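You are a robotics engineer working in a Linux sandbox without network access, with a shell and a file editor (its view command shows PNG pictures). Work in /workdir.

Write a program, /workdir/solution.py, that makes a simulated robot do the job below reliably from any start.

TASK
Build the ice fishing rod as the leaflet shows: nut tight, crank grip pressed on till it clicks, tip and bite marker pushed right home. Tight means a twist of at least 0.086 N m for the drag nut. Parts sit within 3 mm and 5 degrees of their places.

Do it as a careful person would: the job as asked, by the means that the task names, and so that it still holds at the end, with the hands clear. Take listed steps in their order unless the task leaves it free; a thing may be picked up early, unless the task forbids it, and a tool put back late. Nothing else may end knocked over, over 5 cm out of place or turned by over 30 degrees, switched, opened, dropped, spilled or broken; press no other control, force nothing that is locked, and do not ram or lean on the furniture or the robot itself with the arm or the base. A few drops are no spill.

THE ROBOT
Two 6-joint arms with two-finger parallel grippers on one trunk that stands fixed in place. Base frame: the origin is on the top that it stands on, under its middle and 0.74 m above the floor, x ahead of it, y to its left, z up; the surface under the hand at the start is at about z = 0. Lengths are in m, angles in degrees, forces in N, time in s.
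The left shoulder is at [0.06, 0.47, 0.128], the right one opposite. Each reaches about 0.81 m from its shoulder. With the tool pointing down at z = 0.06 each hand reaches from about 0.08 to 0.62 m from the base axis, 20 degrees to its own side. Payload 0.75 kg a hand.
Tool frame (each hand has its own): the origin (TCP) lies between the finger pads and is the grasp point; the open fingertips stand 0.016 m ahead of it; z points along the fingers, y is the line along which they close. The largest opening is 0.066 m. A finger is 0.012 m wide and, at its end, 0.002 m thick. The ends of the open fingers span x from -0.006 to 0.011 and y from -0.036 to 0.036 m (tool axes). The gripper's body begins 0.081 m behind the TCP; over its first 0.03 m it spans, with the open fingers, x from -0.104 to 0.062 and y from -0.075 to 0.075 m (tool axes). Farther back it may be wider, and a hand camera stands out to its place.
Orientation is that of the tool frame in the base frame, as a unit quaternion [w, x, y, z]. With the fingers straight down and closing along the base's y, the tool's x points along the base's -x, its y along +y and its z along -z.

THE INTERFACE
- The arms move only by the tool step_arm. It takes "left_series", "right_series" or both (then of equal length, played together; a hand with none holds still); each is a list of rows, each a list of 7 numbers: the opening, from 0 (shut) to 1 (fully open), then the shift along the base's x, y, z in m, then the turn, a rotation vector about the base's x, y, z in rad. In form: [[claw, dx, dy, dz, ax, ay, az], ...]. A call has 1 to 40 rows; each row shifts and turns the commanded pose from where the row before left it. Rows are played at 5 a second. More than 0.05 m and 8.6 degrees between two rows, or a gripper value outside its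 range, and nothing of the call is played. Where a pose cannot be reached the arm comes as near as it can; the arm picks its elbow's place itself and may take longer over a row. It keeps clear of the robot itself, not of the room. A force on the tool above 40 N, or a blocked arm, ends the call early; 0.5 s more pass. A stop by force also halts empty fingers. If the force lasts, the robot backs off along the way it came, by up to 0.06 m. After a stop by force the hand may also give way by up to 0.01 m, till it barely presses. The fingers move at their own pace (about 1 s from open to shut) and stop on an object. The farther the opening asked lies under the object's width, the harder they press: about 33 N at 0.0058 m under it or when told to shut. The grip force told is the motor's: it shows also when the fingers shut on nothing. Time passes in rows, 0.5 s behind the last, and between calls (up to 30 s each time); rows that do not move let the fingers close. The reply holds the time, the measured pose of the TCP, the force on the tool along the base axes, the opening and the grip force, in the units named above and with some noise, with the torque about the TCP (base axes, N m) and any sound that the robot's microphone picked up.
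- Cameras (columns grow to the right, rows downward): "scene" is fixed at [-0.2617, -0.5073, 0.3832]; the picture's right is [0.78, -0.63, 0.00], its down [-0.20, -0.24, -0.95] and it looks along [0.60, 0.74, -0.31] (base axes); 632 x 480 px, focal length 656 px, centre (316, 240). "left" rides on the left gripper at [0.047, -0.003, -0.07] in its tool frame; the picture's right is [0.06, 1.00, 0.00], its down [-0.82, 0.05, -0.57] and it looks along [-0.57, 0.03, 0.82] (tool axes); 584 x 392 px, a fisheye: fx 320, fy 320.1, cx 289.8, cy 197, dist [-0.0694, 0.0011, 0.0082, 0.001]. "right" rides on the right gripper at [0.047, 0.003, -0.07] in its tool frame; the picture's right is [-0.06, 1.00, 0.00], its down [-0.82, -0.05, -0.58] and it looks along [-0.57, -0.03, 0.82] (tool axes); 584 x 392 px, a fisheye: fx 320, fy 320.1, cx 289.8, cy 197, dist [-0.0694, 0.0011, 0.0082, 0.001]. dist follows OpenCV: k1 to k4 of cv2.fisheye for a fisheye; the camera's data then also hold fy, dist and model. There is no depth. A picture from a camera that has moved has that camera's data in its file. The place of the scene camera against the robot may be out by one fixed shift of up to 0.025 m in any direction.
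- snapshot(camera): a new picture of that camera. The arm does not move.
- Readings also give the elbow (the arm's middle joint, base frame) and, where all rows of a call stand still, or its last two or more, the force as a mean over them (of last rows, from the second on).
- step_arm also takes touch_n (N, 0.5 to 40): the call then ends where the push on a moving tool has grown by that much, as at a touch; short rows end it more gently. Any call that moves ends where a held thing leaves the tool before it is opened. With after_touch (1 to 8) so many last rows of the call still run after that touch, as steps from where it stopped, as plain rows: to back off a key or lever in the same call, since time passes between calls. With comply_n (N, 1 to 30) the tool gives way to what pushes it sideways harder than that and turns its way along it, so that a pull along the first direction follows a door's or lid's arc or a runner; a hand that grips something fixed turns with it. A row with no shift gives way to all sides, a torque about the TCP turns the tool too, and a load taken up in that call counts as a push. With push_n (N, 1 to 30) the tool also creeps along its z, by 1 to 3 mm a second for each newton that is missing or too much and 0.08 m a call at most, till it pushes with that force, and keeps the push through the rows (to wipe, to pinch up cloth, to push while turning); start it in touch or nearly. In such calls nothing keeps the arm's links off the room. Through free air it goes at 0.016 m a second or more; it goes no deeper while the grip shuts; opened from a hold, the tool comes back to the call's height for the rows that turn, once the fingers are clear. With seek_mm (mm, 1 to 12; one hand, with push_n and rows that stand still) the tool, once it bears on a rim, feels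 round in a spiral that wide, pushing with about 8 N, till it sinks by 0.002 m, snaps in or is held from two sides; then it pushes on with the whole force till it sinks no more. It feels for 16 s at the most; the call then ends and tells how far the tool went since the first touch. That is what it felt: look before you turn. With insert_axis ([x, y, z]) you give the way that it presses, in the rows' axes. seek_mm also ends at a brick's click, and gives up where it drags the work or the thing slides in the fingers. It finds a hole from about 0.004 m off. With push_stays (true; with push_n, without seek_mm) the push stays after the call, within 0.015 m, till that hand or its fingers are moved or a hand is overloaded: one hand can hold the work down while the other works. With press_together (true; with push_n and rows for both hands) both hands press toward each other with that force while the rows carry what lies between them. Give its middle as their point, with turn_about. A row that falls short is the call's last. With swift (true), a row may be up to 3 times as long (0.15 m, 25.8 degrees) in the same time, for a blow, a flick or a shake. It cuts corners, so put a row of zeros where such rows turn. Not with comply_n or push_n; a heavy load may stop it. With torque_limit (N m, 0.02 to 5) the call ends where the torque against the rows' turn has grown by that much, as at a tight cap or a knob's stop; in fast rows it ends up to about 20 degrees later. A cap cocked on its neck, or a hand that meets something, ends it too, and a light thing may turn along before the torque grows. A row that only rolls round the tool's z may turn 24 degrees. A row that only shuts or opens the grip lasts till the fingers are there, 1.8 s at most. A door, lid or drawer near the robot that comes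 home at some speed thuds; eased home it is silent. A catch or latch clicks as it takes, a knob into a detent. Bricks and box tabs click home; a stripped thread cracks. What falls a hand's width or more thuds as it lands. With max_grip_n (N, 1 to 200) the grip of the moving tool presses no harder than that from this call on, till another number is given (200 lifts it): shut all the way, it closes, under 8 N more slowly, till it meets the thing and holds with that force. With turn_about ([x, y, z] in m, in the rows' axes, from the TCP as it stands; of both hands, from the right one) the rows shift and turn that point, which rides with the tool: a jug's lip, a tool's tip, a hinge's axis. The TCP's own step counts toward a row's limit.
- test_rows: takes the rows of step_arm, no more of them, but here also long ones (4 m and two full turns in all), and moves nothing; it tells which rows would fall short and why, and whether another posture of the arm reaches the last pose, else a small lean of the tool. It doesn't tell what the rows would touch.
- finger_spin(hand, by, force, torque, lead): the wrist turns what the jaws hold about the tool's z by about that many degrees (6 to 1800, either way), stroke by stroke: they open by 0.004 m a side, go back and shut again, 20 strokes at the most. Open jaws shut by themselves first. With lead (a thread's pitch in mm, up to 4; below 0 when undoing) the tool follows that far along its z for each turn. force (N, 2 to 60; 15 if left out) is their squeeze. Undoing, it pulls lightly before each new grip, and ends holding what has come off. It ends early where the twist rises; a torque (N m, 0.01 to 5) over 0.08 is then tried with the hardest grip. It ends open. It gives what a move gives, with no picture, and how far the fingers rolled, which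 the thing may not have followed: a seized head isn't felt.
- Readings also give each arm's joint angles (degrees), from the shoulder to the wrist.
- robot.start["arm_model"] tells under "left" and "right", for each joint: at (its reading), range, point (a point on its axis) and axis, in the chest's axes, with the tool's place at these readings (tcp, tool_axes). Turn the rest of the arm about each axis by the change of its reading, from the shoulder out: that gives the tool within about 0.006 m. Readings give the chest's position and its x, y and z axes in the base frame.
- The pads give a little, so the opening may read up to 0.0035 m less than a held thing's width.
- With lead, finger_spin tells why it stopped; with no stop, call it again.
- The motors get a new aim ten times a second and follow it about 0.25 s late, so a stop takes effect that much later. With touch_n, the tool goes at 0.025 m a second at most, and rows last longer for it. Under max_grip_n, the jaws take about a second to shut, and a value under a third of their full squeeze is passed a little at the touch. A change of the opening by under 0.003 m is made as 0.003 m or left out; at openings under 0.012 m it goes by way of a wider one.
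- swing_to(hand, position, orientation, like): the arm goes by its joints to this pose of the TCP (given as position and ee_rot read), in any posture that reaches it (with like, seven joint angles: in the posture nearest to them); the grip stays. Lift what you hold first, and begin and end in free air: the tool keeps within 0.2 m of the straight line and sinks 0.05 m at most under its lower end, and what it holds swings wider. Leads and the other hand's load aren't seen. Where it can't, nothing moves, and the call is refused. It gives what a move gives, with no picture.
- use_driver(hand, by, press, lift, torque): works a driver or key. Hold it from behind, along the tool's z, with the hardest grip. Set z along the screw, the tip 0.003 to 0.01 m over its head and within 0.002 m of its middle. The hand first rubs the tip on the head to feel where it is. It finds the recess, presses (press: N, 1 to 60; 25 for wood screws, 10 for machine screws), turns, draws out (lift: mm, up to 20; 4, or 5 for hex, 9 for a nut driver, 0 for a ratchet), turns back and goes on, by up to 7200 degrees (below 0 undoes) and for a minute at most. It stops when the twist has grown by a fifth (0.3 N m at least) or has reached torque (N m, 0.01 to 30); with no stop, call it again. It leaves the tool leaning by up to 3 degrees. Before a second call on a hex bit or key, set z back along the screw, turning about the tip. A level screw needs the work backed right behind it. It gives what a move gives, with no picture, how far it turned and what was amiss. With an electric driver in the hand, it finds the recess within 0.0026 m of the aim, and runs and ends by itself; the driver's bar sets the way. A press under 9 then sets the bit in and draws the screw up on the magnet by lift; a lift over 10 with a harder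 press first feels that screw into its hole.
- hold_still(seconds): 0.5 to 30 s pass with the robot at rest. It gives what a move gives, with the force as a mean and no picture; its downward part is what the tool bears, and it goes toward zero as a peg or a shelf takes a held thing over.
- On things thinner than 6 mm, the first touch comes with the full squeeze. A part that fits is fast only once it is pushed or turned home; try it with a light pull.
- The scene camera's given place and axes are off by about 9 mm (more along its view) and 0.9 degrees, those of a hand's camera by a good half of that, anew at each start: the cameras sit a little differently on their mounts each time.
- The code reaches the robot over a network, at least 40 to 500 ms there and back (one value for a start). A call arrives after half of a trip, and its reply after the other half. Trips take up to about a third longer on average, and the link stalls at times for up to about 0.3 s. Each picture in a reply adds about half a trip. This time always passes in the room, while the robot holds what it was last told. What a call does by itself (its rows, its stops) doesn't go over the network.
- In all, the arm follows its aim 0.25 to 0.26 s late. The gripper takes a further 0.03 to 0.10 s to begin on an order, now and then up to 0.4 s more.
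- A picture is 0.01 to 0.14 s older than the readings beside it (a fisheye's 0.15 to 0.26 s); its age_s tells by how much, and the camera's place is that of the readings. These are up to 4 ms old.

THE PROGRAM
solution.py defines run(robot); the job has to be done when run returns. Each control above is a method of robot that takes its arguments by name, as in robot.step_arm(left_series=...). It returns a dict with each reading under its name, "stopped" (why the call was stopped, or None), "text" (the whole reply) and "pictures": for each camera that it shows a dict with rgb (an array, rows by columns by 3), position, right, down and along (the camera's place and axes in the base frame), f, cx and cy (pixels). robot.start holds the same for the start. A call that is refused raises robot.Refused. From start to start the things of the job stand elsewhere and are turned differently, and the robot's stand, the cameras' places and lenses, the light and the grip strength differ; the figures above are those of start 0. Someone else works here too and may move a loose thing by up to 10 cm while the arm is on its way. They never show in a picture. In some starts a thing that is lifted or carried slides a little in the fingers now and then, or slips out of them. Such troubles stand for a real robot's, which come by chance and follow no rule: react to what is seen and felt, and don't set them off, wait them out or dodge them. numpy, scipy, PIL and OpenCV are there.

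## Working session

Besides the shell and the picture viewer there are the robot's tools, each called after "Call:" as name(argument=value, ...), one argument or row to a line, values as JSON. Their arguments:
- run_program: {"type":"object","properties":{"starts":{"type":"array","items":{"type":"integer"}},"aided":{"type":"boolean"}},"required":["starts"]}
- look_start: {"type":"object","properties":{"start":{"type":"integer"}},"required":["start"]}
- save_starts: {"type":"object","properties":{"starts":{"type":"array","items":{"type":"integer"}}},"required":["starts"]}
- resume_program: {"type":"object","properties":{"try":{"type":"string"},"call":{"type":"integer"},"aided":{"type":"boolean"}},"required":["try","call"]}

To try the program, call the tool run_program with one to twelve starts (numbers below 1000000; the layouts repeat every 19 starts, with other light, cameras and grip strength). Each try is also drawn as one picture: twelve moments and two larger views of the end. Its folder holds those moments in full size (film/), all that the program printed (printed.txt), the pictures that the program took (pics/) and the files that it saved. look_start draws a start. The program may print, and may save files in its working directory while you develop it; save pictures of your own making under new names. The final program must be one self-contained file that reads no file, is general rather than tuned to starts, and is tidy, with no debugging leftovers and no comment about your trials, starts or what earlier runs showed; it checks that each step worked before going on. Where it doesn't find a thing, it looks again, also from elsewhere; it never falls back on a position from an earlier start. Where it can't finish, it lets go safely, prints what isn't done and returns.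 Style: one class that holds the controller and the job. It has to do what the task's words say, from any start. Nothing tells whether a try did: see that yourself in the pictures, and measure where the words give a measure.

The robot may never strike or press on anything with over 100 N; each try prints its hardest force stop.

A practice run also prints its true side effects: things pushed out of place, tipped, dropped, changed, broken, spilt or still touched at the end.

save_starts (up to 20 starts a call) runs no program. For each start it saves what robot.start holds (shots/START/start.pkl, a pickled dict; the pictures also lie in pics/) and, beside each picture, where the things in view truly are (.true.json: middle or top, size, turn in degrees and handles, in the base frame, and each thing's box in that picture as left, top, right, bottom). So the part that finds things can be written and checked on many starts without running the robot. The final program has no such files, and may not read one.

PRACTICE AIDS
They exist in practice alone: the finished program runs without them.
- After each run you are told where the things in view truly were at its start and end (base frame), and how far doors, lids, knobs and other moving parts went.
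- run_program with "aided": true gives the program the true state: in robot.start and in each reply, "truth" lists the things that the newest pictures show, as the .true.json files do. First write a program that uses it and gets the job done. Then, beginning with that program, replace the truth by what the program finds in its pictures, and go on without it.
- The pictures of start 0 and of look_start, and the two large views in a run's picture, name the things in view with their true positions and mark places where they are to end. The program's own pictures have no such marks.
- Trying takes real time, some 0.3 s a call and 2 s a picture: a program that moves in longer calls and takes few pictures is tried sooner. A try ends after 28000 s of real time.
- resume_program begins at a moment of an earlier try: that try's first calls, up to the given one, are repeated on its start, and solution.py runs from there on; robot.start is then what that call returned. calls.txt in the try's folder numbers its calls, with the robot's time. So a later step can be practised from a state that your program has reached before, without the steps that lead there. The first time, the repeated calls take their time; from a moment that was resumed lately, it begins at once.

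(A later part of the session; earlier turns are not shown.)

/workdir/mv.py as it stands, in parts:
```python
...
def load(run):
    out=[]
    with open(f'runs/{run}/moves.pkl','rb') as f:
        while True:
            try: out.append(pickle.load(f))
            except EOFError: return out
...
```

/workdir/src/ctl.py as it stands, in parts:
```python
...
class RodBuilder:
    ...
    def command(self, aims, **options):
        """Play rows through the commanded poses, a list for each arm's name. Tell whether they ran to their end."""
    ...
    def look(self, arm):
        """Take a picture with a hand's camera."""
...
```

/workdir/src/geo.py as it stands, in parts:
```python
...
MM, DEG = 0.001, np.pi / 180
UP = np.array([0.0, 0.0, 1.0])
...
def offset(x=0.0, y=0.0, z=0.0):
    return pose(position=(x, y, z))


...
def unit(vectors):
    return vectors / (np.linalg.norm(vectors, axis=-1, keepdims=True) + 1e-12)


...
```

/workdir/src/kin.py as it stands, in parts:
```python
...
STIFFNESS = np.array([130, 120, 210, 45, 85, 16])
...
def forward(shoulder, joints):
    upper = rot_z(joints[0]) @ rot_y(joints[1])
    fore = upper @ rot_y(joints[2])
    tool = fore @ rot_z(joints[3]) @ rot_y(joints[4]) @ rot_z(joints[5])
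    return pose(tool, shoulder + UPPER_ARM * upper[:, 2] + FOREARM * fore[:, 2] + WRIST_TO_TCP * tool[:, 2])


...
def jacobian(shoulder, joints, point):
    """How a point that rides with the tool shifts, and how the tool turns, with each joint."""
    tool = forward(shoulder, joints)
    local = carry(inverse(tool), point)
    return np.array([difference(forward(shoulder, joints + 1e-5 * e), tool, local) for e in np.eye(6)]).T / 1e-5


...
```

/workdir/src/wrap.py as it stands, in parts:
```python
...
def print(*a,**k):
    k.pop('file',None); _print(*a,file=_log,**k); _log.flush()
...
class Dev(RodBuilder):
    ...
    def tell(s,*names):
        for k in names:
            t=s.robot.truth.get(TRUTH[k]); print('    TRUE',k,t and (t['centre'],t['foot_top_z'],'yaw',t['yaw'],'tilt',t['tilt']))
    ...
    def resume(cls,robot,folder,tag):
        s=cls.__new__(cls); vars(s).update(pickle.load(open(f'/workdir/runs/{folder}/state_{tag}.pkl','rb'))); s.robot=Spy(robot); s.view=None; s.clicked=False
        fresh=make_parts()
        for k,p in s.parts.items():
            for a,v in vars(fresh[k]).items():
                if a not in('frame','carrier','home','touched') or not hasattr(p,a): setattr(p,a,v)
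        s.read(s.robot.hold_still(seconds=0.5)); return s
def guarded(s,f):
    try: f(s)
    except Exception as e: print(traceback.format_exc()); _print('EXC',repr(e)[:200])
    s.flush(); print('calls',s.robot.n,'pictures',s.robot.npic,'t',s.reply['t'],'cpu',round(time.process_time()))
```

```bash
cd /workdir && cat src/parts.py && cat src/wrap.py && cat mk.sh
```

```text
# ---------------------------------------------------------------- the parts

LYING = pose(rot_y(90 * DEG))
ROD_AXIS = offset(z=13.6 * MM) @ LYING
SPINDLE_TOP, SOCKET_MOUTH = 40.5 * MM, 84.3 * MM
PIN_RADIUS, PIN_TOP, SPOOL_TOP = 22.6 * MM, 24 * MM, 13 * MM
CRANK_LENGTH, PLUG_LENGTH, TIP_LENGTH = 25 * MM, 30 * MM, 200 * MM


REACHES = (10, 7, 5, 3, 2, 2)
SPINS = np.arange(0, 360, 15) * DEG
POST, FOOT = lathe(None, [(0, 52), (400, 52)], sides=12), lathe(None, [(0, 112), (60, 112)], sides=16)
BOARD, TIP_REST = block(None, (-115, -30, 0), (85, 30, 8)), block(None, (-7, -62, 0), (183, 18, 8))
SURVEY_POSES = [(0.17, 0.22, -12), (0.27, 0.26, 0), (0.33, 0.26, 8), (0.17, -0.14, -12), (0.3, -0.14, 4),
                (0.2, -0.32, -12), (0.24, 0.05, -8), (0.3, 0.42, 0), (0.38, 0.36, 10), (0.33, -0.3, 8)]


def make_part(title, solids, middle, colour, area, levels, lying=False, width=0.0, grip=(0, 0, 0, 0), tilt=1, least=0.6):
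    """A part: its shape, and for finding it its main colour, that colour's area and its middle's heights at rest."""
    return Record(title=title, solids=solids, middle=np.array(middle) * MM, colour=colour, area=area * MM * MM,
                  levels=np.array(levels) * MM, lying=lying, width=width * MM, skin=skin(solids),
                  grip_spot=np.array([0, 0, grip[0]]) * MM, grip_depth=grip[1] * MM, grip_aside=grip[2] * MM,
                  grip_above=grip[3] * MM, tilt=tilt, least=least, laid_out=2 if colour in ('black', 'white') else 1,
                  frame=None, carrier=None, home=None, touched=False, merit=0.0, missed=[])


def make_parts():
    """All parts, each with z along its own axis and the origin at the end that goes on first."""
    def face(colour, height, radius):
        return lathe(colour, [(height - 0.05, radius), (height + 0.05, radius)], sides=24)

    handle = [lathe('green', [(0, 35), (6, 35), (7.1, 33.9)], sides=48),
              block('green', (31.1, -10.6, -0.5), (52.3, 10.6, 24.7), 2.2),
              block('green', (-50.2, -11.9, -0.5), (-32.2, 11.9, 25.5), 2.2),
              lathe('green', [(50, 9.55), (83.7, 9.55), (84.3, 9)], ROD_AXIS),
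              lathe('cork', [(-150.3, 11.4), (-144.7, 13.6), (-100, 14.1), (-49.7, 12.3)], ROD_AXIS),
              lathe(None, [(7, 4), (25.5, 4), (39, 3.2), (40.5, 2)], sides=12)]
    spool = [lathe('red', [(11.8, 29.3), (13, 29.3)], sides=48), lathe('red', [(0, 29.3), (1.3, 29.3)], sides=48),
             lathe('line', [(1.3, 27.3), (11.8, 27.3)]), face('hole', 13, 4.27)]
    nut = [lathe('black', [(4, 12.55), (12.7, 12.55), (14, 11.2)]), lathe(None, [(0, 7), (4, 7)], sides=12),
           face('brass', 14, 5.45)]
    tip = [lathe('black', [(0, 2.4), (1.3, 3.95), (30.5, 3.95)]), lathe('black', [(30.2, 6.8), (55.2, 6.8), (60, 3.4)]),
           lathe('yellow', [(59.5, 2.26), (199, 1.8), (200.5, 1)], sides=16)]
    marker = [lathe('orange', [(0, 5.45), (24.1, 5.45), (27, 3)]), lathe(None, [(27, 1.3), (51, 1.3)], sides=8),
              lathe('red', [(50.9, 1.9), (52.4, 3.4), (56.2, 3.4), (57.7, 1.9)], sides=16)]
    crank = [lathe('white', [(0, 6.02), (22.1, 6.5), (25, 5.25)]), face('end', 25, 5.25)]
    cork = [lathe('cork', [(0, 15.95), (3, 15.95)]), face('hole', 3, 4.7)]
    brass = [lathe('brass', [(0, 10.8), (2, 10.8)]), face('hole', 2, 4.85)]
    return {
        'handle': make_part('handle', handle, (8, 0, 12), 'green', 5200, [12], False, 23.8, (0, 16, 3, 16), 0.3),
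        'cork': make_part('cork washer', cork, (0, 0, 1.5), 'cork', 760, [19.5, 9.5, 1.5], False, 32, (1.5, 12.5, 3, 8), 1.5, 0.72),
        'spool': make_part('spool', spool, (0, 0, 11), 'red', 2700, [11], False, 58, (4, 16, 3, 13), 0.3),
        'brass': make_part('brass washer', brass, (0, 0, 1), 'brass', 320, [19, 9, 1], False, 22, (1, 13, 3, 8), 1.5),
        'nut': make_part('drag nut', nut, (0, 0, 10), 'black', 520, [10, 18], False, 25, (8, 16, 0, 10), 1),
        'crank': make_part('crank grip', crank, (0, 0, 12.5), 'white', 300, [6.5, 14.5], True, 13, (14, 12, 3, 12), 5, 0.45),
        'tip': make_part('tip', tip, (0, 0, 45), 'yellow', 620, [20, 6], True, 14, (44, 11, 3, 14), 0.5),
        'marker': make_part('bite marker', marker, (0, 0, 13), 'orange', 290, [20, 5.5], True, 11, (17, 12, 3, 12), 2)}


def resting(part, spot, yaw):
    """The frame of a part that rests level with its middle at that spot."""
    rotation = rot_z(yaw) @ (LYING[:3, :3] if part.lying else np.eye(3))
    return pose(rotation, spot - rotation @ part.middle)


def yaw_of(part, frame):
    return heading(frame[:3, 2 if part.lying else 0])


def colour_map(view, colour):
    """How much each pixel looks like that colour, from 0 to 1; white counts where it outshines its surroundings."""
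    if colour not in view.maps:
        tone = tones(view.rgb)
        view.maps[colour] = np.exp(-0.25 * unlike(colour, tone) ** 2)
        if colour == 'white':
            light = cv2.GaussianBlur(tone[..., 0] + 2 * tone[..., 2], (0, 0), 1)
            stride = int(np.clip(2 / view.pose[2, 3], 4, 22))
            around = cv2.resize(percentile_filter(light[::stride, ::stride], 70, 13), light.shape[::-1])
            view.maps[colour] = np.clip((light - around) / 0.2, 0, 1) * (unlike(colour, tone) < 2)
    return view.maps[colour].astype(np.float32)


def slide(view, part, frame, span, others=()):
    """Move a frame across the line of sight to where its outline fits the picture's borders best."""
    marks = outline(view, part.solids, frame, others, 120)
    if len(marks.points) < 10:
        return frame
    steps = np.linspace(-span, span, 31)
    shifts = np.stack(np.meshgrid(steps, steps), -1).reshape(-1, 2)
    pixels, gap = marks.pixels[:, None] + shifts, max(2, span / 20) * marks.normals[:, None]
    inner, outer = sample(view.rgb, pixels - gap), sample(view.rgb, pixels + gap)
    clear, _ = clearness(marks, inner, outer, (outer - inner) / 6)
    total = np.mean(clear * sample(view.free, pixels), 0) - 0.1 * np.linalg.norm(shifts, axis=1) / span
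    middle = carry(frame, marks.points).mean(0)
    ray = to_rays(view, to_pixels(view, middle) + shifts[np.argmax(total)])
    return offset(*(view.pose[:3, 3] + ray * np.linalg.norm(middle - view.pose[:3, 3]) - middle)) @ frame


def blob_guesses(view, part):
    """Frames in which the part might rest, from patches of its colour that have about its size."""
    mask = ((colour_map(view, part.colour) > 0.45) * view.free).astype(np.uint8)
    count, labels, stats, _ = cv2.connectedComponentsWithStats(cv2.morphologyEx(mask, cv2.MORPH_CLOSE, np.ones((3, 3))))
    eye, found = view.pose[:3, 3], []
    for label in np.flatnonzero(stats[1:, cv2.CC_STAT_AREA] > 25) + 1:
        spots = to_level(view, np.argwhere(labels == label)[:, ::-1], part.levels[0])
        centre = spots.mean(0)
        distance = np.linalg.norm(centre - eye)
        size = len(spots) * (distance / view.focal[0]) ** 2 * np.sqrt(distance / abs(eye[2] - centre[2])) / part.area
        if not (0.25 < size < 2.5 and distance < min(0.55, 1.8 * eye[2])):
            continue
        way = np.append(np.linalg.eigh(np.cov(spots[:, :2].T))[1][:, 1], 0)
        if part.colour == 'yellow':
            guesses = [resting(part, centre + side * way * shift, heading(side * way)) for side in (1, -1)
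                       for along in [(spots - centre) @ way * side] for shift in (along.min() - 0.015, along.max() - 0.155)]
        else:
            sides = (1, -1) if part.lying or part.colour == 'green' else (1,)
            guesses = [resting(part, centre, heading(side * way)) for side in sides]
        found.append((abs(np.log(size)), guesses))
    return [guess for _, guesses in sorted(found, key=lambda entry: entry[0])[:6] for guess in guesses]


def fit_near(view, part, expected, spread, span, others, pivot=None):
    """The best fit from several first guesses round the expected frame; a held part may have swung on its pivot."""
    def rating(found):
        drift = difference(found.frame, expected, part.middle)
        return found.score * (found.seen > 0.25) - 0.08 * np.log1p(drift @ firmness @ drift / 4)

    slid, firmness = slide(view, part, expected, span, others), np.linalg.inv(spread)
    fits = [fit(view, part, guess, expected, firmness, others, reaches)
            for guess, reaches in ((slid, REACHES), (slid, REACHES[3:]), (expected, REACHES[2:]))]
    if max(found.score for found in fits) < 0.75:
        swings = [np.zeros(3)] if pivot is None else [pivot * angle * DEG for angle in (0, -24, -10, 10, 24)]
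        for swung in swings:
            guess = change(expected, np.r_[0, 0, 0, swung], carry(expected, part.grip_spot))
            guess = slide(view, part, guess, span + 25, others)
            fits += [fit(view, part, guess, expected, firmness / 10, others, reaches) for reaches in ((14, *REACHES), REACHES[2:])]
    return max(fits, key=rating)


def fit_resting(view, part, guess, span, others=()):
    """Fit a part that lies about level, starting near the guess."""
    frame = slide(view, part, guess, span, others)
    prior = resting(part, carry(frame, part.middle), yaw_of(part, frame))
    firmness = firm(0.015, 2 * DEG, 15 * DEG, rise=0.006)
    found = max((fit(view, part, prior, prior, firmness, others, reaches) for reaches in (REACHES, REACHES[3:])),
                key=lambda found: found.score)
    height = carry(found.frame, part.middle)[2]
    distance = np.linalg.norm(found.frame[:3, 3] - view.pose[:3, 3])
    if np.abs(height - part.levels).min() > 0.012 + 0.05 * distance:
        found.score = 0.0
    found.merit = merit(view, part, found) if found.score else 0.0
    return found


def merit(view, part, found):
    """How surely a fit is that part, with nothing else to go by: all its colours seen, bordered and filled."""
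    marks, shares = found.marks, []
    for colour in {piece.colour for piece in part.solids} & set(PALETTE):
        own = marks.inside == colour
        if own.sum() < 3:
            return 0.0
        shares.append(found.support[own].mean() * min(1.0, 0.35 + own.sum() / np.sum(marks.wanted == colour)))
    own = marks.inside == part.colour
    fill = 2 * sample(colour_map(view, part.colour), (marks.pixels[own] - 2 * marks.normals[own])[None]).mean()
    if part.colour == 'white':
        fill = (outshines(view, found.frame) - 0.03) / 0.08 * (found.seen > 0.8)
    return np.sqrt(min(shares) * np.mean(shares)) * np.clip(fill, 0, 1)


def lightness(view, points):
    return tones(sample(view.rgb, to_pixels(view, np.asarray(points))[None])[0])[:, 0]


def outshines(view, crank):
    """By how much the lying crank grip is brighter than what lies beside it and beyond its ends, at the least."""
    middle, along = carry(crank, (0, 0, CRANK_LENGTH / 2)), crank[:3, 2]
    across, spread = unit(np.cross(along, middle - view.pose[:3, 3])), np.linspace(-1, 1, 9)[:, None] * MM
    own = np.percentile(lightness(view, np.vstack([middle + 9 * spread * along + k * MM * across for k in (-3, 0, 3)])), 70)
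    sides = [middle + 10 * spread * along + side * 9 * MM * across for side in (-1, 1)]
    sides += [middle + 4 * spread * across + side * 17.5 * MM * along for side in (-1, 1)]
    return own - max(lightness(view, points).mean() for points in sides)


def wrong_way_round(view, crank):
    """Whether the crank grip shows its hole at the end taken to be closed, or its seam nearer to that end."""
    eye = carry(inverse(crank), view.pose[:3, 3])
    if unit(eye)[2] > 0.8:
        ring = np.array([(np.cos(angle), np.sin(angle), 0) for angle in SPINS]) * MM
        inner, outer = (lightness(view, carry(crank, radius * ring + (0, 0, CRANK_LENGTH))) for radius in (1.3, 3.6))
        print('    hole', np.median(outer) - np.median(inner), np.median(outer) - np.percentile(inner, 20))
        return np.median(outer) - np.percentile(inner, 20) > 0.15
    heights, angles = np.arange(8, 17.01, 0.25) * MM, heading(eye) + np.linspace(-0.8, 0.8, 11)
    points = [(6.25 * MM * np.cos(angle), 6.25 * MM * np.sin(angle), z) for z in heights for angle in angles]
    light = lightness(view, carry(crank, points)).reshape(len(heights), -1).mean(1)
    dips = np.minimum(light[:-12], light[12:]) - light[6:-6]
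    print('    seam', heights[6 + np.argmax(dips)] / MM, round(dips.max(), 3))
    return np.linalg.norm(eye) < 0.22 and dips.max() > 0.015 and heights[6 + np.argmax(dips)] > 12.6 * MM


def pin_bearing(view, spool, others):
    """The angle about the spool's axis at which its pin stands out against its face, and how clearly."""
    angles = np.arange(0, 360, 0.5) * DEG
    across = np.array([-1.2, 0, 1.2, -3.4, -2.8, 2.8, 3.4]) * MM
    stick = np.array([(PIN_RADIUS, y, z) for y in across for z in np.linspace(SPOOL_TOP + 3 * MM, PIN_TOP - 0.5 * MM, 6)])
    pixels = to_pixels(view, carry(spool, np.array([stick @ rot_z(angle).T for angle in angles])))
    eye, rays = view.pose[:3, 3], to_rays(view, pixels.reshape(-1, 2))
    face = lathe(None, [(12.9, 28.3), (13, 28.3)])
    valid = (first_hit(eye, rays, [(face, spool)] + others)[0] == 0).reshape(pixels.shape[:2]) * sample(view.free, pixels)
    tone = tones(sample(view.rgb, pixels)).reshape(len(angles), len(across), -1, 3)
    valid = valid.reshape(tone.shape[:3])
    beside = np.sum(tone[:, 3:] * valid[:, 3:, :, None], (1, 2)) / (valid[:, 3:].sum((1, 2))[:, None] + 1e-6)
    odd = np.linalg.norm((tone - beside[:, None, None]) * (0.6, 1, 0.5), axis=-1) * valid
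    score = odd[:, :3].sum((1, 2)) / 18 - odd[:, 3:].sum((1, 2)) / (valid[:, 3:].sum((1, 2)) + 1e-6)
    score *= valid[:, 3:].mean((1, 2)) > 0.4
    apart = wrap(angles - angles[np.argmax(score)])
    peak = np.maximum(score - 0.5 * score.max(), 0) * (np.abs(apart) < 8 * DEG)
    return angles[np.argmax(score)] + peak @ apart / (peak.sum() + 1e-9), score.max() - score[np.abs(apart) > 15 * DEG].max()


# ======== dev wrapper
import pickle, os, sys, time, traceback
_log=open('log.txt','w'); _print=print
def print(*a,**k):
    k.pop('file',None); _print(*a,file=_log,**k); _log.flush()
np.set_printoptions(suppress=True, linewidth=220, precision=1)
TRUTH={'handle':'rod handle','cork':'cork washer','spool':'red line spool','brass':'brass washer','nut':'drag nut','crank':'crank grip','tip':'yellow rod tip','marker':'bite marker'}
def truth_frame(name,t):
    c=np.array(t['centre']); R=rot_z(t['yaw']*DEG); z0=t['foot_top_z'][0]
    if name=='handle': return pose(R,(c+R@[0.033,0,0])*[1,1,0])
    if name=='tip': return pose(R@rot_y(np.pi/2),c-R@[0.1,0,0])
    if name=='marker': return pose(R@rot_y(np.pi/2),c-R@[0.029,0,0])
    if name=='crank': R=R@rot_y(-t['tilt']*DEG); return pose(R,c-R@[0,0,0.0125])
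    return pose(R,[c[0],c[1],z0])
class Spy:
    def __init__(s, robot): s.r=robot; s.start=robot.start; s.Refused=robot.Refused; s.n=0; s.truth={}; s.pic=None; s.npic=0
    def __getattr__(s, name):
        f=getattr(s.r,name)
        def g(**k):
            s.n+=1; r=f(**k)
            t=r.get('truth') or []
            if isinstance(t,dict): t=t.get('things',[])
            if name=='snapshot': s.pic=list(r['pictures'].values())[0]; s.npic+=1; s.truth={}
            for x in t: s.truth[x['name']]=x
            extra=[l for l in r['text'].split('\n') if l.strip() and not l.startswith(('t:','left_','right_','chest','left joints','right joints'))]
            if name!='snapshot' and (extra or r['stopped']): print(f'  [{s.n}] {name} !!',r['stopped'],extra)
            return r
        return g
_fit=fit; LAST=[]
def fit(*a,**k):
    r=_fit(*a,**k); LAST.append(r); return r
class Dev(RodBuilder):
    def key(s,part): return [k for k,p in s.parts.items() if p is part][0]
    def note(s,kind,part,ok):
        k=s.key(part); r=max(LAST,key=lambda r:getattr(r,'merit',r.score)) if LAST else None
        t=s.robot.truth.get(TRUTH[k]); e=''
        if t is not None and part.frame is not None:
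            d=difference(s.where(part),truth_frame(k,t),part.middle); e=f'err {d[:3]/MM}'+(f' yaw {d[5]/DEG:.1f}' if k in('handle','tip','marker') else '')
        if r is not None and hasattr(r,'marks'): s.marks.append((k,r.marks.pixels,r.support))
        if ok or kind!='search' and r is not None and r.seen>0.2:
            h=f' in hand {carry(part.frame,part.grip_spot)/MM} axis {part.frame[:3,2]/DEG}' if any(part.carrier is a for a in s.arms) else f' on handle {part.frame[:3,3]/MM} axis {part.frame[:3,2]/DEG}' if part.carrier is not None else ''
            if t is not None and part.carrier is s.handle: h+=f' TRUE z {t["foot_top_z"]} tilt {t["tilt"]}'
            print(f'  [{s.robot.n}] p{s.robot.npic} {kind} {k} {"ok" if ok else "FAIL"} {getattr(r,"merit",r.score):.2f}/{r.seen:.2f} s{getattr(r,"surprise",0):.0f} {e}{h}')
    def flush(s):
        if getattr(s,'shot',None): s.shot['marks']=s.marks; pickle.dump(s.shot,open('p%03d.pkl'%s.shot['n'],'wb'))
        s.shot=None; s.marks=[]
    def look(s,arm):
        s.flush(); v=super().look(arm)
        s.shot=dict(n=s.robot.npic,call=s.robot.n,pic=s.robot.pic,arm=arm.name,tool=arm.frame,mount=arm.mount,width=arm.width,truth=dict(s.robot.truth),told=arm.told,
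                    frames={k:s.where(p) for k,p in s.parts.items() if p.frame is not None},holds=arm.holds and s.key(arm.holds)); return v
    def track(s,part,*a,**k): LAST.clear(); ok=super().track(part,*a,**k); s.note('track',part,ok); return ok
    def search(s,part,*a,**k): LAST.clear(); ok=super().search(part,*a,**k); s.note('search',part,ok); return ok
    def jaws(s,arm,*a,**k): super().jaws(arm,*a,**k); print(f'  [{s.robot.n}] jaws {arm.name} {arm.grip/MM:.0f} -> {arm.width/MM:.1f} force {s.reply[arm.name+"_gripper_force"]}')
    def grip(s,arm,part,*a,**k):
        print('    before grip',s.key(part),carry(inverse(arm.frame)@s.where(part),part.grip_spot)/MM); return super().grip(arm,part,*a,**k)
    def command(s,aims,**o):
        before={a.name:a.told for a in s.arms}; r=super().command(aims,**o)
        for a in s.arms:
            if a.name in aims:
                with open('moves.pkl','ab') as f: pickle.dump(dict(n=s.robot.n,arm=a.name,before=before[a.name],told=a.told,lead=a.lead,play=a.play.copy(),ok=r,rows=len(aims[a.name]),grip=a.grip,w=np.r_[s.reply[a.name+'_force'],s.reply[a.name+'_torque']],holds=a.holds is not None),f)
        return r
    def tell(s,*names):
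        for k in names:
            t=s.robot.truth.get(TRUTH[k]); print('    TRUE',k,t and (t['centre'],t['foot_top_z'],'yaw',t['yaw'],'tilt',t['tilt']))
    def checkpoint(s,tag):
        s.flush(); d={k:v for k,v in vars(s).items() if k not in('robot','view','reply')}
        pickle.dump(d,open(f'state_{tag}.pkl','wb')); print(f'== checkpoint {tag} call {s.robot.n} t {s.reply["t"]} zero L {s.errors[:6]/DEG} R {s.errors[12:18]/DEG}')
    @classmethod
    def resume(cls,robot,folder,tag):
        s=cls.__new__(cls); vars(s).update(pickle.load(open(f'/workdir/runs/{folder}/state_{tag}.pkl','rb'))); s.robot=Spy(robot); s.view=None; s.clicked=False
        fresh=make_parts()
        for k,p in s.parts.items():
            for a,v in vars(fresh[k]).items():
                if a not in('frame','carrier','home','touched') or not hasattr(p,a): setattr(p,a,v)
        s.read(s.robot.hold_still(seconds=0.5)); return s
def guarded(s,f):
    try: f(s)
    except Exception as e: print(traceback.format_exc()); _print('EXC',repr(e)[:200])
    s.flush(); print('calls',s.robot.n,'pictures',s.robot.npic,'t',s.reply['t'],'cpu',round(time.process_time()))
#!/bin/bash
# mk.sh [experiment file]: builds solution.py
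cd /workdir
cat src/geo.py src/eng.py src/pal.py src/fit.py src/fing.py src/kin.py src/parts.py src/ctl.py src/job.py > solution.py
if [ -n "$1" ]; then cat src/wrap.py "$1" >> solution.py; fi
python -m py_compile solution.py && wc -l solution.py
```

```bash
cd /workdir && cat src/geo.py src/kin.py && ls exp && cat exp/e8.py exp/e9.py exp/e11.py exp/e12.py
```

```text
from types import SimpleNamespace as Record

import cv2
import numpy as np
from scipy.ndimage import percentile_filter
from scipy.spatial import ConvexHull
from scipy.spatial.transform import Rotation

MM, DEG = 0.001, np.pi / 180
UP = np.array([0.0, 0.0, 1.0])


# ---------------------------------------------------------------- geometry

def turn(vector):
    return Rotation.from_rotvec(vector).as_matrix()


def turn_vector(matrix):
    return Rotation.from_matrix(matrix).as_rotvec()


def rot_x(angle):
    c, s = np.cos(angle), np.sin(angle)
    return np.array([[1, 0, 0], [0, c, -s], [0, s, c]])


def rot_y(angle):
    c, s = np.cos(angle), np.sin(angle)
    return np.array([[c, 0, s], [0, 1, 0], [-s, 0, c]])


def rot_z(angle):
    c, s = np.cos(angle), np.sin(angle)
    return np.array([[c, -s, 0], [s, c, 0], [0, 0, 1]])


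def pose(rotation=np.eye(3), position=(0, 0, 0)):
    frame = np.eye(4)
    frame[:3, :3], frame[:3, 3] = rotation, position
    return frame


def offset(x=0.0, y=0.0, z=0.0):
    return pose(position=(x, y, z))


def inverse(frame):
    return pose(frame[:3, :3].T, -frame[:3, :3].T @ frame[:3, 3])


def carry(frame, points):
    return np.asarray(points) @ frame[:3, :3].T + frame[:3, 3]


def unit(vectors):
    return vectors / (np.linalg.norm(vectors, axis=-1, keepdims=True) + 1e-12)


def heading(vector):
    return np.arctan2(vector[1], vector[0])


def wrap(angle):
    return (angle + np.pi) % (2 * np.pi) - np.pi


def swing(start, end):
    """The shortest rotation that takes one direction to another."""
    normal = np.cross(start, end)
    return turn(unit(normal) * np.arctan2(np.linalg.norm(normal), np.dot(start, end)))


# ---------------------------------------------------------------- the arms' kinematics

UPPER_ARM, FOREARM, WRIST_TO_TCP = 0.3059, 0.3, 0.1997
JOINT_LOW = np.array([-170, -88, 14, -170, 14, -170]) * DEG
JOINT_HIGH = np.array([170, 78, 160, 170, 120, 168]) * DEG
STIFFNESS = np.array([130, 120, 210, 45, 85, 16])
LEAST_RETURN = np.array([0.025, 0.07, 0.05, 0.08, 0.08, 0.3]) * DEG
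ZERO_SPREAD = np.array([1.0, 0.7, 0.8, 2.5, 2.0, 2.5]) * DEG
SAG_SPREAD = np.array([0.15, 0.2, 0.2, 0.3, 0.3, 0.3]) * DEG


def forward(shoulder, joints):
    upper = rot_z(joints[0]) @ rot_y(joints[1])
    fore = upper @ rot_y(joints[2])
    tool = fore @ rot_z(joints[3]) @ rot_y(joints[4]) @ rot_z(joints[5])
    return pose(tool, shoulder + UPPER_ARM * upper[:, 2] + FOREARM * fore[:, 2] + WRIST_TO_TCP * tool[:, 2])


def backward(shoulder, tool):
    """The joint angles for a tool pose, with the elbow up."""
    wrist = tool[:3, 3] - WRIST_TO_TCP * tool[:3, 2] - shoulder
    bend = np.arccos(np.clip((wrist @ wrist - UPPER_ARM ** 2 - FOREARM ** 2) / (2 * UPPER_ARM * FOREARM), -1, 1))
    lift = np.arctan2(np.hypot(*wrist[:2]), wrist[2]) - np.arctan2(FOREARM * np.sin(bend), UPPER_ARM + FOREARM * np.cos(bend))
    rest = (rot_z(heading(wrist)) @ rot_y(lift + bend)).T @ tool[:3, :3]
    return np.array([heading(wrist), lift, bend, np.arctan2(rest[1, 2], rest[0, 2]),
                     np.arccos(np.clip(rest[2, 2], -1, 1)), np.arctan2(rest[2, 1], -rest[2, 0])])


def jacobian(shoulder, joints, point):
    """How a point that rides with the tool shifts, and how the tool turns, with each joint."""
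    tool = forward(shoulder, joints)
    local = carry(inverse(tool), point)
    return np.array([difference(forward(shoulder, joints + 1e-5 * e), tool, local) for e in np.eye(6)]).T / 1e-5


def slack(joints):
    """How far the joints stay from their limits."""
    return min((joints - JOINT_LOW).min(), (JOINT_HIGH - joints).min())


def friction(joints):
    """How far each joint trails its aim when it moves."""
    reach = UPPER_ARM * np.sin(joints[1]) + FOREARM * np.sin(joints[1] + joints[2])
    return np.array([0.17, 0.28 + 1.85 * reach, 0.5, 0.1, 0.24, 0.2]) * DEG


def straight(shoulder, start, goal, step):
    """Joint angles along a straight line between two tool poses, turning as the joints would."""
    first, last = backward(shoulder, start), backward(shoulder, goal)
    count = int(max(np.linalg.norm(goal[:3, 3] - start[:3, 3]) / step, np.abs(last - first).max() / (8 * DEG))) + 1
    path = []
    for share in np.arange(1, count + 1) / count:
        even = first + share * (last - first)
        joints = backward(shoulder, pose(forward(shoulder, even)[:3, :3], start[:3, 3] + share * (goal - start)[:3, 3]))
        path.append(joints if slack(joints) > -4 * DEG and np.abs(joints - even).max() < 50 * DEG else even)
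    return path
e1.py
e10.py
e11.py
e12.py
e2.py
e3.py
e4.py
e5.py
e6.py
e7.py
e8.py
e9.py
def job(s):
    s.survey(list(s.parts.values())); s.checkpoint('survey')
    s.lay_out_handle(); s.checkpoint('handle')
    for n in ('cork','spool','brass'):
        s.slip_on(n); s.checkpoint(n)
    s.centre_brass(); s.checkpoint('centred')
    s.slip_on('nut'); s.checkpoint('nuton'); s.tighten_nut(); s.checkpoint('tight')
    s.find_pin(s.right); s.tell('spool','nut','brass'); s.checkpoint('pin')
    c=s.parts['crank']; a=s.left
    for flip in (0,np.pi):
        t=pointing(carry(c.frame,c.middle),yaw_of(c,c.frame)+flip)@offset(z=-0.05)
        if slack(backward(a.shoulder,t))<0: continue
        s.travel(a,s.raised(a,t)); s.find(a,c)
        t=pointing(carry(c.frame,c.middle),heading(t[:3,0]))@offset(z=-0.045)
        s.move(a,t); s.look(a); s.track(c); s.tell('crank')
def run(robot): guarded(Dev(Spy(robot)),job)
def job(s):
    c,spool=s.parts['crank'],s.parts['spool']
    seat=offset(x=PIN_RADIUS,z=SPOOL_TOP); target=s.where(spool)@seat
    arm=s.fetch(c,target,lambda p:[(0,s.crank_grasp(p.frame))]); s.tell('crank'); print(arm.name,arm.joints/DEG)
    s.bring(arm,target,0.03); print(arm.joints/DEG)
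    s.line_up(arm,spool,offset(x=PIN_RADIUS,z=PIN_TOP+6*MM)); s.line_up(arm,spool,offset(x=PIN_RADIUS,z=PIN_TOP+3*MM)); s.look(arm); s.track(c); s.track(spool); s.tell('crank','spool'); s.checkpoint('over')
    print((inverse(s.where(spool)@seat)@s.where(c))[:3,3]/MM)
    goal=s.tool_for(arm,s.where(spool)@seat)
    for k in range(8):
        left=(goal-arm.frame)[:3,3]@-UP
        s.move(arm,offset(z=max(left-1.5*MM,0))@goal)
        print('at',(inverse(s.where(spool)@seat)@s.where(c))[:3,3]/MM,'F',s.reply[arm.name+'_force'],'aim',(arm.aim-forward(arm.shoulder,arm.told))[:3,3]/MM)
        if k%2: s.look(arm); s.track(c); s.track(spool); s.tell('crank')
def run(robot): guarded(Dev.resume(robot,'019_start6','relaid'),job)
def rel(s,arm,base,seat): 
    h=inverse(s.where(base)@seat)@s.where(arm.holds); return f"at {h[:3,3]/MM} ax {h[:2,2]/DEG} F {s.reply[arm.name+'_force']} L {s.reply['left_force']} R at {s.right.frame[:3,3]/MM} L at {s.left.frame[:3,3]/MM} gap {np.linalg.norm((s.left.frame-s.right.frame)[:3,3])/MM:.1f}"
def job(s):
    arm=s.right; c,spool,h,tip=s.parts['crank'],s.parts['spool'],s.handle,s.parts['tip']
    tip.frame=tip.frame@offset(z=-3*MM)
    seat=offset(x=SOCKET_MOUTH-PLUG_LENGTH)@ROD_AXIS; mouth=seat@offset(z=PLUG_LENGTH)
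    s.fetch(tip,h.frame@seat,arms=[arm]); s.tell('tip'); print(arm.joints/DEG)
    tool=s.plan_spin(arm,tip.frame,h.frame@seat@offset(z=0.045),0.02)[1]
    s.travel(arm,s.raised(arm,tool)@offset(0.03))
    s.hold_handle(); s.checkpoint('held')
    s.bring(arm,h.frame@seat,0.043)
    s.line_up(arm,h,mouth@offset(z=4*MM)); s.look(arm); s.track(tip); s.track(h); s.tell('tip','handle'); print(rel(s,arm,h,seat)); s.checkpoint('before')
    goal=s.tool_for(arm,h.frame@seat); way=-(h.frame@seat)[:3,2]
    print('left',s.advance(arm,goal,way)/MM,rel(s,arm,h,seat)); s.look(arm); s.track(tip); s.track(h); s.tell('tip','handle'); s.checkpoint('in')
    for k in range(20):
        ok=s.command({'right':[offset(*(way*2.5*MM))@arm.aim]}); print(k,rel(s,arm,h,seat))
        if k%4==3 or not ok: s.look(arm); s.loosen(h,(2,2,0.3),(0.3,0.3,1)); s.track(tip); s.track(h); s.tell('tip','handle')
        if not ok: break
def run(robot): guarded(Dev.resume(robot,'022_start6','crank'),job)
def rel(s): return f"F {s.reply['right_force']} L {s.reply['left_force']} R at {s.right.frame[:3,3]/MM} L at {s.left.frame[:3,3]/MM} gap {np.linalg.norm((s.left.frame-s.right.frame)[:3,3])/MM:.1f}"
def gap(s): return np.linalg.norm((s.left.frame-s.right.frame)[:3,3])/MM
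def job(s):
    arm=s.right; h,tip=s.handle,s.parts['tip']; way=-h.frame[:3,0]
    def pull():
        g=gap(s)
        for k in range(16):
            ok=s.command({'right':[offset(*(-way*2*MM))@arm.aim]}); print(' pull',k,rel(s))
            if not ok or gap(s)>g+5: break
    for k in range(2): s.command({'right':[offset(*(way*2*MM))@arm.aim]}); print(k,rel(s))
    pull()
    for k in range(30):
        r,l=-np.dot(s.reply['right_force'],way),np.dot(s.reply['left_force'],way)
        if (r+l)/2>28 or max(np.linalg.norm(s.reply[n+'_force']) for n in('left','right'))>35: break
        a,sg=(s.right,1) if r<l+5 or r<22 else (s.left,-1)
        ok=s.command({a.name:[offset(*(way*sg*2*MM))@a.aim]}); print('push',a.name,rel(s))
        if not ok: break
    s.look(arm); s.tell('tip','handle')
    s.centre(s.left); s.centre(s.right); print('centred',rel(s))
    pull()
def run(robot): guarded(Dev.resume(robot,'023_start6','in'),job)
```

```bash
cd /workdir && ls runs runs/024_start6 runs/024_start6/film && cat runs/024_start6/log.txt | head -80; cat sh.py; cat sh2.py; cat ed.py
```

```text
runs:
002_start1
003_start0
004_start0
004_start1
005_start1
006_start2
007_start2
008_start0
008_start1
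008_start2
008_start3
008_start4
008_start5
008_start6
008_start7
008_start8
008_start9
009_start1
010_start1
011_start1
011_start2
011_start5
011_start6
012_start5
013_start5
014_start5
015_start5
016_start0
016_start1
016_start5
016_start6
017_start0
018_start0
018_start1
018_start2
018_start3
018_start5
018_start6
019_start6
020_start6
021_start6
022_start6
023_start6
024_start6

runs/024_start6:
calls.txt
film
film.png
log.txt
moves.pkl
p001.pkl
pics
printed.txt
solution.py

runs/024_start6/film:
00_628s.png
01_628s.png
02_663s.png
03_663s.png
04_663s.png
05_663s.png
06_698s.png
07_698s.png
08_698s.png
09_698s.png
10_733s.png
11_733s.png
0 F [-8.2, -11.9, 0.7] L [-0.9, 0.6, -0.1] R at [312.7 -85.9  25.5] L at [308.  145.8  21.7] gap 231.8
1 F [-10.4, -14.1, 0.4] L [-0.4, 2.3, 0.0] R at [313.6 -84.3  25.3] L at [308.5 146.1  21.7] gap 230.5
 pull 0 F [-4.1, -6.4, 1.9] L [0.0, 1.5, -0.2] R at [313.7 -84.2  25.2] L at [308.6 146.1  21.6] gap 230.4
 pull 1 F [3.6, 3.1, 2.4] L [0.3, 0.9, -0.3] R at [313.8 -84.2  25.2] L at [308.6 146.1  21.6] gap 230.4
 pull 2 F [6.0, 9.4, 2.9] L [-0.5, 0.5, -0.9] R at [313.1 -84.7  24.1] L at [308.3 146.   21.6] gap 230.8
 pull 3 F [9.0, 12.6, 4.2] L [-0.2, 0.2, 0.0] R at [312.9 -84.8  23.8] L at [308.3 145.9  21.7] gap 230.7
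 pull 4 F [9.9, 14.1, 3.0] L [-0.7, -0.5, -0.2] R at [312.8 -85.2  23.7] L at [308.3 145.9  21.7] gap 231.1
 pull 5 F [8.9, 15.4, 3.9] L [-0.3, 0.6, -0.3] R at [313.2 -87.6  23.6] L at [308.3 145.8  21.7] gap 233.5
 pull 6 F [9.2, 13.9, 3.4] L [-0.4, 1.0, 0.2] R at [313.  -90.3  23.6] L at [308.2 145.8  21.7] gap 236.1
push right F [3.7, 6.0, 2.7] L [-0.7, 1.8, 0.3] R at [313.  -90.4  23.6] L at [308.2 145.8  21.7] gap 236.2
push right F [-2.6, -3.0, 1.5] L [-0.1, 0.8, -1.3] R at [313.  -90.4  23.6] L at [308.2 145.8  21.7] gap 236.2
push right F [-8.3, -11.3, -2.4] L [0.4, 0.5, -0.3] R at [312.9 -91.3  24. ] L at [308.2 145.7  21.7] gap 237.0
push right F [-10.4, -12.2, -0.6] L [-0.2, 1.4, 0.4] R at [313.  -90.4  24.2] L at [308.1 145.7  21.7] gap 236.1
push right F [-9.4, -13.4, -3.4] L [0.7, 1.2, -0.4] R at [313.5 -87.8  24.8] L at [308.1 145.7  21.7] gap 233.6
push right F [-9.7, -13.6, -1.3] L [-0.4, 0.8, 0.4] R at [313.2 -86.1  24.9] L at [308.2 145.7  21.7] gap 231.8
push right F [-8.7, -14.7, -0.6] L [-0.4, 0.4, 0.3] R at [313.5 -84.7  24.9] L at [308.3 145.9  21.7] gap 230.7
push right F [-11.0, -17.0, -0.4] L [1.2, 4.2, 0.6] R at [314.8 -83.7  24.6] L at [309.1 146.7  21.5] gap 230.6
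push right F [-9.9, -18.6, 0.2] L [1.6, 3.8, -0.2] R at [315.5 -83.2  24.4] L at [309.6 147.1  21.5] gap 230.4
push right F [-10.6, -20.7, 1.0] L [0.5, 4.8, 0.4] R at [316.1 -82.8  24.4] L at [310.  147.5  21.3] gap 230.4
push right F [-12.0, -24.1, 2.8] L [-0.4, 4.2, 0.9] R at [316.3 -82.6  24.4] L at [310.1 147.6  21.3] gap 230.3
push left F [-11.4, -24.0, 3.4] L [-0.8, 8.9, 1.0] R at [316.5 -82.5  24.3] L at [310.2 147.7  21.3] gap 230.3
push left F [-10.2, -23.7, 2.8] L [-5.8, 14.9, 2.8] R at [316.6 -82.5  24.2] L at [310.4 147.7  21.3] gap 230.3
push left F [-10.1, -22.9, 2.8] L [-6.4, 17.6, 3.5] R at [316.6 -82.6  24.2] L at [310.5 147.7  21.3] gap 230.3
push left F [-11.1, -22.9, 2.8] L [-8.8, 21.4, 3.4] R at [316.6 -82.7  24.1] L at [310.6 147.5  21.5] gap 230.3
push right F [-12.5, -27.5, 3.6] L [-7.3, 21.3, 3.3] R at [316.8 -82.6  24. ] L at [310.6 147.5  21.5] gap 230.2
push left F [-12.9, -27.3, 3.5] L [-8.4, 25.4, 4.9] R at [317.  -82.5  24. ] L at [310.8 147.4  21.4] gap 230.1
push right F [-13.6, -31.4, 5.1] L [-9.6, 25.5, 6.3] R at [317.2 -82.4  23.9] L at [310.8 147.4  21.4] gap 230.0
    TRUE tip ([0.318, -0.136, 0.014], [0.005, 0.023], 'yaw', -89.0, 'tilt', 22)
    TRUE handle ([0.313, 0.05, 0.02], [0.0, 0.041], 'yaw', -89.0, 'tilt', 0)
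centred F [-5.1, -7.5, -3.1] L [0.7, 3.7, -0.9] R at [318.2 -81.9  24. ] L at [311.  147.9  21.5] gap 230.0
 pull 0 F [1.5, 2.6, -1.1] L [-0.3, 1.7, -0.7] R at [318.3 -82.   24. ] L at [310.9 147.8  21.4] gap 230.0
 pull 1 F [9.5, 12.6, 0.6] L [0.2, 0.5, -0.6] R at [318.5 -82.1  24. ] L at [310.8 147.9  21.4] gap 230.1
 pull 2 F [10.4, 13.6, -0.1] L [0.5, 0.2, -0.9] R at [318.5 -83.6  23.9] L at [310.8 147.8  21.4] gap 231.5
 pull 3 F [10.1, 13.1, 0.7] L [0.2, 1.3, -0.8] R at [318.3 -85.5  24. ] L at [310.8 147.8  21.4] gap 233.4
 pull 4 F [10.3, 12.6, 0.1] L [-0.1, 1.3, 0.1] R at [318.3 -87.5  23.8] L at [310.7 147.8  21.4] gap 235.4
calls 37 pictures 1 t 733.1 cpu 1
# sh.py run n1 n2 ... [-b x0,y0,x1,y1] [-r raw] : montage of dev pictures with marks
from dev import *
args=sys.argv[1:]; run=args.pop(0); box=None; raw=False; size=440; cols=4
if '-b' in args: i=args.index('-b'); box=np.array(eval(args[i+1]),float).reshape(2,2); del args[i:i+2]
if '-s' in args: i=args.index('-s'); size=int(args[i+1]); del args[i:i+2]
if '-c' in args: i=args.index('-c'); cols=int(args[i+1]); del args[i:i+2]
if '-r' in args: args.remove('-r'); raw=True
from types import SimpleNamespace as R
ims=[]
for n in args:
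    rr=run
    if ':' in n: rr,n=n.split(':'); rr=glob.glob('runs/'+run[:3]+'_start'+rr)[0][5:]
    s=pickle.load(open(f'runs/{rr}/p{int(n):03d}.pkl','rb'))
    res=[] if raw else [R(marks=R(pixels=p),support=w) for k,p,w in s['marks']]
    ims.append(overlay(s['pic'],res,size,f"{rr[9:]} p{n} {s['arm']} {s['holds'] or ''}",box=box if box is not None else [[130,10],[450,330]],pad=0))
tiles(ims,'/tmp/a.png',min(cols,len(ims)))
# sh2.py run part n1 n2 ... : crops round a part's believed place
from dev import *
load_src('geo','eng','pal','fit','fing','kin','parts')
args=sys.argv[1:]; run=args.pop(0); name=args.pop(0); half=45; size=330; cols=4; marks=False
if '-h' in args: i=args.index('-h'); half=int(args[i+1]); del args[i:i+2]
if '-s' in args: i=args.index('-s'); size=int(args[i+1]); del args[i:i+2]
if '-c' in args: i=args.index('-c'); cols=int(args[i+1]); del args[i:i+2]
if '-m' in args: args.remove('-m'); marks=True
P=make_parts(); ims=[]
for n in args:
    rr=run
    if ':' in n: rr,n=n.split(':'); rr=glob.glob('runs/'+run[:3]+'_start'+rr)[0][5:]
    s=pickle.load(open(f'runs/{rr}/p{int(n):03d}.pkl','rb'))
    v=make_view(s['pic'],s['tool']@s['mount']); m=[p for k,p,w in s['marks'] if k==name]
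    c=m[0].mean(0) if m else to_pixels(v,carry(s['frames'][name],P[name].middle))
    k=size/(2*half); M=np.array([[k,0,size/2-k*c[0]],[0,k,size/2-k*c[1]]]); im=cv2.warpAffine(np.ascontiguousarray(s['pic']['rgb']),M,(size,size),flags=cv2.INTER_CUBIC)
    if marks:
        for kk,p,w in s['marks']:
            for q,ww in zip(p@M[:,:2].T+M[:,2],w): cv2.circle(im,tuple(int(x) for x in q),1,(0,255,255) if ww>0.4 else (255,0,255),-1)
    cv2.putText(im,f"{rr[9:]} p{n}",(3,12),0,0.45,(255,255,0)); ims.append(im)
tiles(ims,'/tmp/a.png',min(cols,len(ims)))
def sub(f,a,b,c=1):
    s=open(f).read(); assert s.count(a)>=1,(f,a); open(f,'w').write(s.replace(a,b) if c==0 else s.replace(a,b,c))
def between(f,a,b,new):
    s=open(f).read(); i=s.index(a); j=s.index(b,i+1) if b else len(s); open(f,'w').write(s[:i]+new+s[j:])
```

View /workdir/start0/pics/000_scene.png

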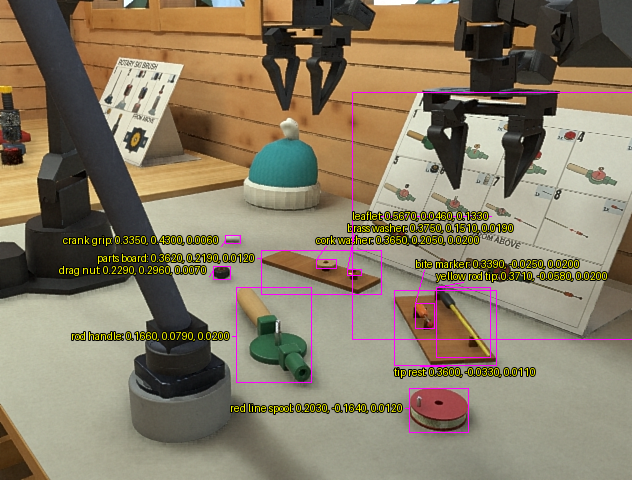

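```bash
cd /workdir && grep -h -A12 '"yellow rod tip"' start0/pics/000_scene.true.json 2>/dev/null | head -30; ls shots/0 shots/0/pics 2>/dev/null | head; python - <<'E'
import json,glob
f=glob.glob('shots/0/pics/*scene*.true.json')
print(f)
d=json.load(open(f[0]))
for t in (d if isinstance(d,list) else d.get('things',d)):
    print(t)
E
cat > exp/e13.py <<'E'
def tang(s,a,way):
    r=unit((a.frame[:3,3]-a.shoulder)*(1,1,0)); t=np.cross(UP,r); return np.dot(s.reply[a.name+'_force'],t)/np.dot(way,t)
def rel(s,way): return f"F {s.reply['right_force']} L {s.reply['left_force']} ax {-tang(s,s.right,way):.1f} {tang(s,s.left,way):.1f} R at {s.right.frame[:3,3]/MM} L at {s.left.frame[:3,3]/MM} gap {gap(s):.1f}"
def gap(s): return np.linalg.norm((s.left.frame-s.right.frame)[:3,3])/MM
def exert(s,force):
    aims={}
    for arm,f in ((s.right,force),(s.left,-force)):
        slopes=jacobian(arm.shoulder,arm.told,forward(arm.shoulder,arm.told)[:3,3])[:3]
        aims[arm.name]=[forward(arm.shoulder,arm.told+arm.play[:,0]+slopes.T@f/STIFFNESS)]
    return s.command(aims)
def job(s):
    arm=s.right; h,tip=s.handle,s.parts['tip']; way=-h.frame[:3,0]
    for k in range(2): s.command({'right':[offset(*(way*2*MM))@arm.aim]}); print(k,rel(s,way))
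    for f in (0,5,10,14,18,22,25,28,31,34,34,20,0):
        ok=exert(s,f*way); print('push',f,ok,rel(s,way))
    s.look(arm); s.tell('tip','handle')
    g=gap(s)
    for f in (2,4,6,8,10,12,14,17,20,23,26):
        ok=exert(s,-f*way); print('pull',f,ok,rel(s,way))
        if gap(s)>g+4: break
    s.look(arm); s.tell('tip','handle')
def run(robot): guarded(Dev.resume(robot,'023_start6','in'),job)
E
./mk.sh exp/e13.py
```

```text
shots/0:
pics
start.pkl

shots/0/pics:
000_left.json
000_left.png
000_left.true.json
000_right.json
000_right.png
['shots/0/pics/000_scene.true.json']
{'name': 'rod handle', 'centre': [0.166, 0.079, 0.02], 'size': [0.234, 0.07, 0.04], 'yaw': -108.0, 'tilt': 0, 'foot_top_z': [0.0, 0.041], 'box': [236, 287, 311, 382]}
{'name': 'cork washer', 'centre': [0.365, 0.205, 0.02], 'size': [0.032, 0.032, 0.003], 'yaw': -79.0, 'tilt': 0, 'foot_top_z': [0.018, 0.021], 'box': [316, 259, 336, 268]}
{'name': 'red line spool', 'centre': [0.203, -0.164, 0.012], 'size': [0.058, 0.058, 0.024], 'yaw': 157.0, 'tilt': 0, 'foot_top_z': [0.0, 0.025], 'box': [409, 388, 468, 432]}
{'name': 'brass washer', 'centre': [0.375, 0.151, 0.019], 'size': [0.022, 0.022, 0.002], 'yaw': -79.0, 'tilt': 0, 'foot_top_z': [0.018, 0.02], 'box': [347, 269, 361, 275]}
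{'name': 'yellow rod tip', 'centre': [0.371, -0.058, 0.02], 'size': [0.2, 0.014, 0.014], 'yaw': -123.0, 'tilt': 9, 'foot_top_z': [0.012, 0.028], 'box': [436, 287, 490, 357]}
{'name': 'bite marker', 'centre': [0.339, -0.025, 0.02], 'size': [0.058, 0.011, 0.011], 'yaw': -123.0, 'tilt': 0, 'foot_top_z': [0.015, 0.026], 'box': [415, 303, 434, 328]}
{'name': 'drag nut', 'centre': [0.229, 0.296, 0.007], 'size': [0.025, 0.025, 0.014], 'yaw': -95.0, 'tilt': 0, 'foot_top_z': [0.0, 0.014], 'box': [213, 266, 230, 279]}
{'name': 'crank grip', 'centre': [0.335, 0.43, 0.006], 'size': [0.013, 0.013, 0.025], 'yaw': 140.0, 'tilt': 89, 'foot_top_z': [0.0, 0.013], 'box': [225, 235, 240, 243]}
{'name': 'tip rest', 'centre': [0.36, -0.033, 0.011], 'size': [0.19, 0.08, 0.021], 'yaw': -123.0, 'tilt': 0, 'foot_top_z': [0.0, 0.021], 'box': [394, 290, 496, 365]}
{'name': 'parts board', 'centre': [0.362, 0.219, 0.012], 'size': [0.2, 0.06, 0.024], 'yaw': -79.0, 'tilt': 0, 'foot_top_z': [0.0, 0.024], 'box': [261, 250, 381, 294]}
{'name': 'leaflet', 'centre': [0.567, 0.046, 0.133], 'size': [0.42, 0.193, 0.265], 'yaw': -88.0, 'tilt': 0, 'foot_top_z': [0.0, 0.265], 'box': [352, 92, 632, 339]}
1527 solution.py
```

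Call:
resume_program(
  try="023_start6",
  call=485,
  aided=true,
)

```text
start 6: the program ran to its end; ended at 723 s after 22 calls; force stops 5, the hardest at 40 N; side effects: jig handle is still touched; jig tip is still touched; picture: runs/025_start6/film.png
truly, at the start (base frame, m): rod handle middle [0.215, 0.297, 0.02], turned -87.0 degrees; cork washer middle [0.435, 0.204, 0.02], turned -92.0 degrees; red line spool middle [0.216, 0.033, 0.012], turned -156.0 degrees; brass washer middle [0.433, 0.149, 0.019], turned -92.0 degrees; yellow rod tip middle [0.447, -0.056, 0.02], turned -94.0 degrees; bite marker middle [0.404, -0.042, 0.02], turned -94.0 degrees; drag nut middle [0.309, 0.257, 0.007], turned 119.0 degrees; crank grip middle [0.373, 0.342, 0.006], turned 108.0 degrees; ice fishing lure middle [0.63, -0.45, 0.006], turned -88.0 degrees; ice fishing lure middle [0.67, -0.37, 0.006], turned -101.0 degrees; woolly hat middle [0.62, 0.598, 0.093], turned -75.0 degrees; parts board middle [0.435, 0.219, 0.012], turned -92.0 degrees; leaflet middle [0.598, 0.159, 0.133], turned -86.0 degrees; cloudberry jar middle [0.68, -0.77, 0.053], turned -127.0 degrees
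truly, at the end (base frame, m): rod handle middle [0.319, 0.062, 0.025], turned -91.0 degrees; red line spool middle [0.318, 0.029, 0.028], turned -106.0 degrees; brass washer middle [0.318, 0.029, 0.031], turned 66.0 degrees; yellow rod tip middle [0.314, -0.137, 0.02], turned -92.0 degrees; bite marker middle [0.404, -0.042, 0.02], turned -94.0 degrees; drag nut middle [0.318, 0.029, 0.039], turned -5.0 degrees; crank grip middle [0.311, 0.007, 0.042], turned -103.0 degrees; tip rest middle [0.426, -0.04, 0.011], turned -94.0 degrees; parts board middle [0.435, 0.219, 0.012], turned -92.0 degrees; leaflet middle [0.598, 0.159, 0.133], turned -86.0 degrees
```

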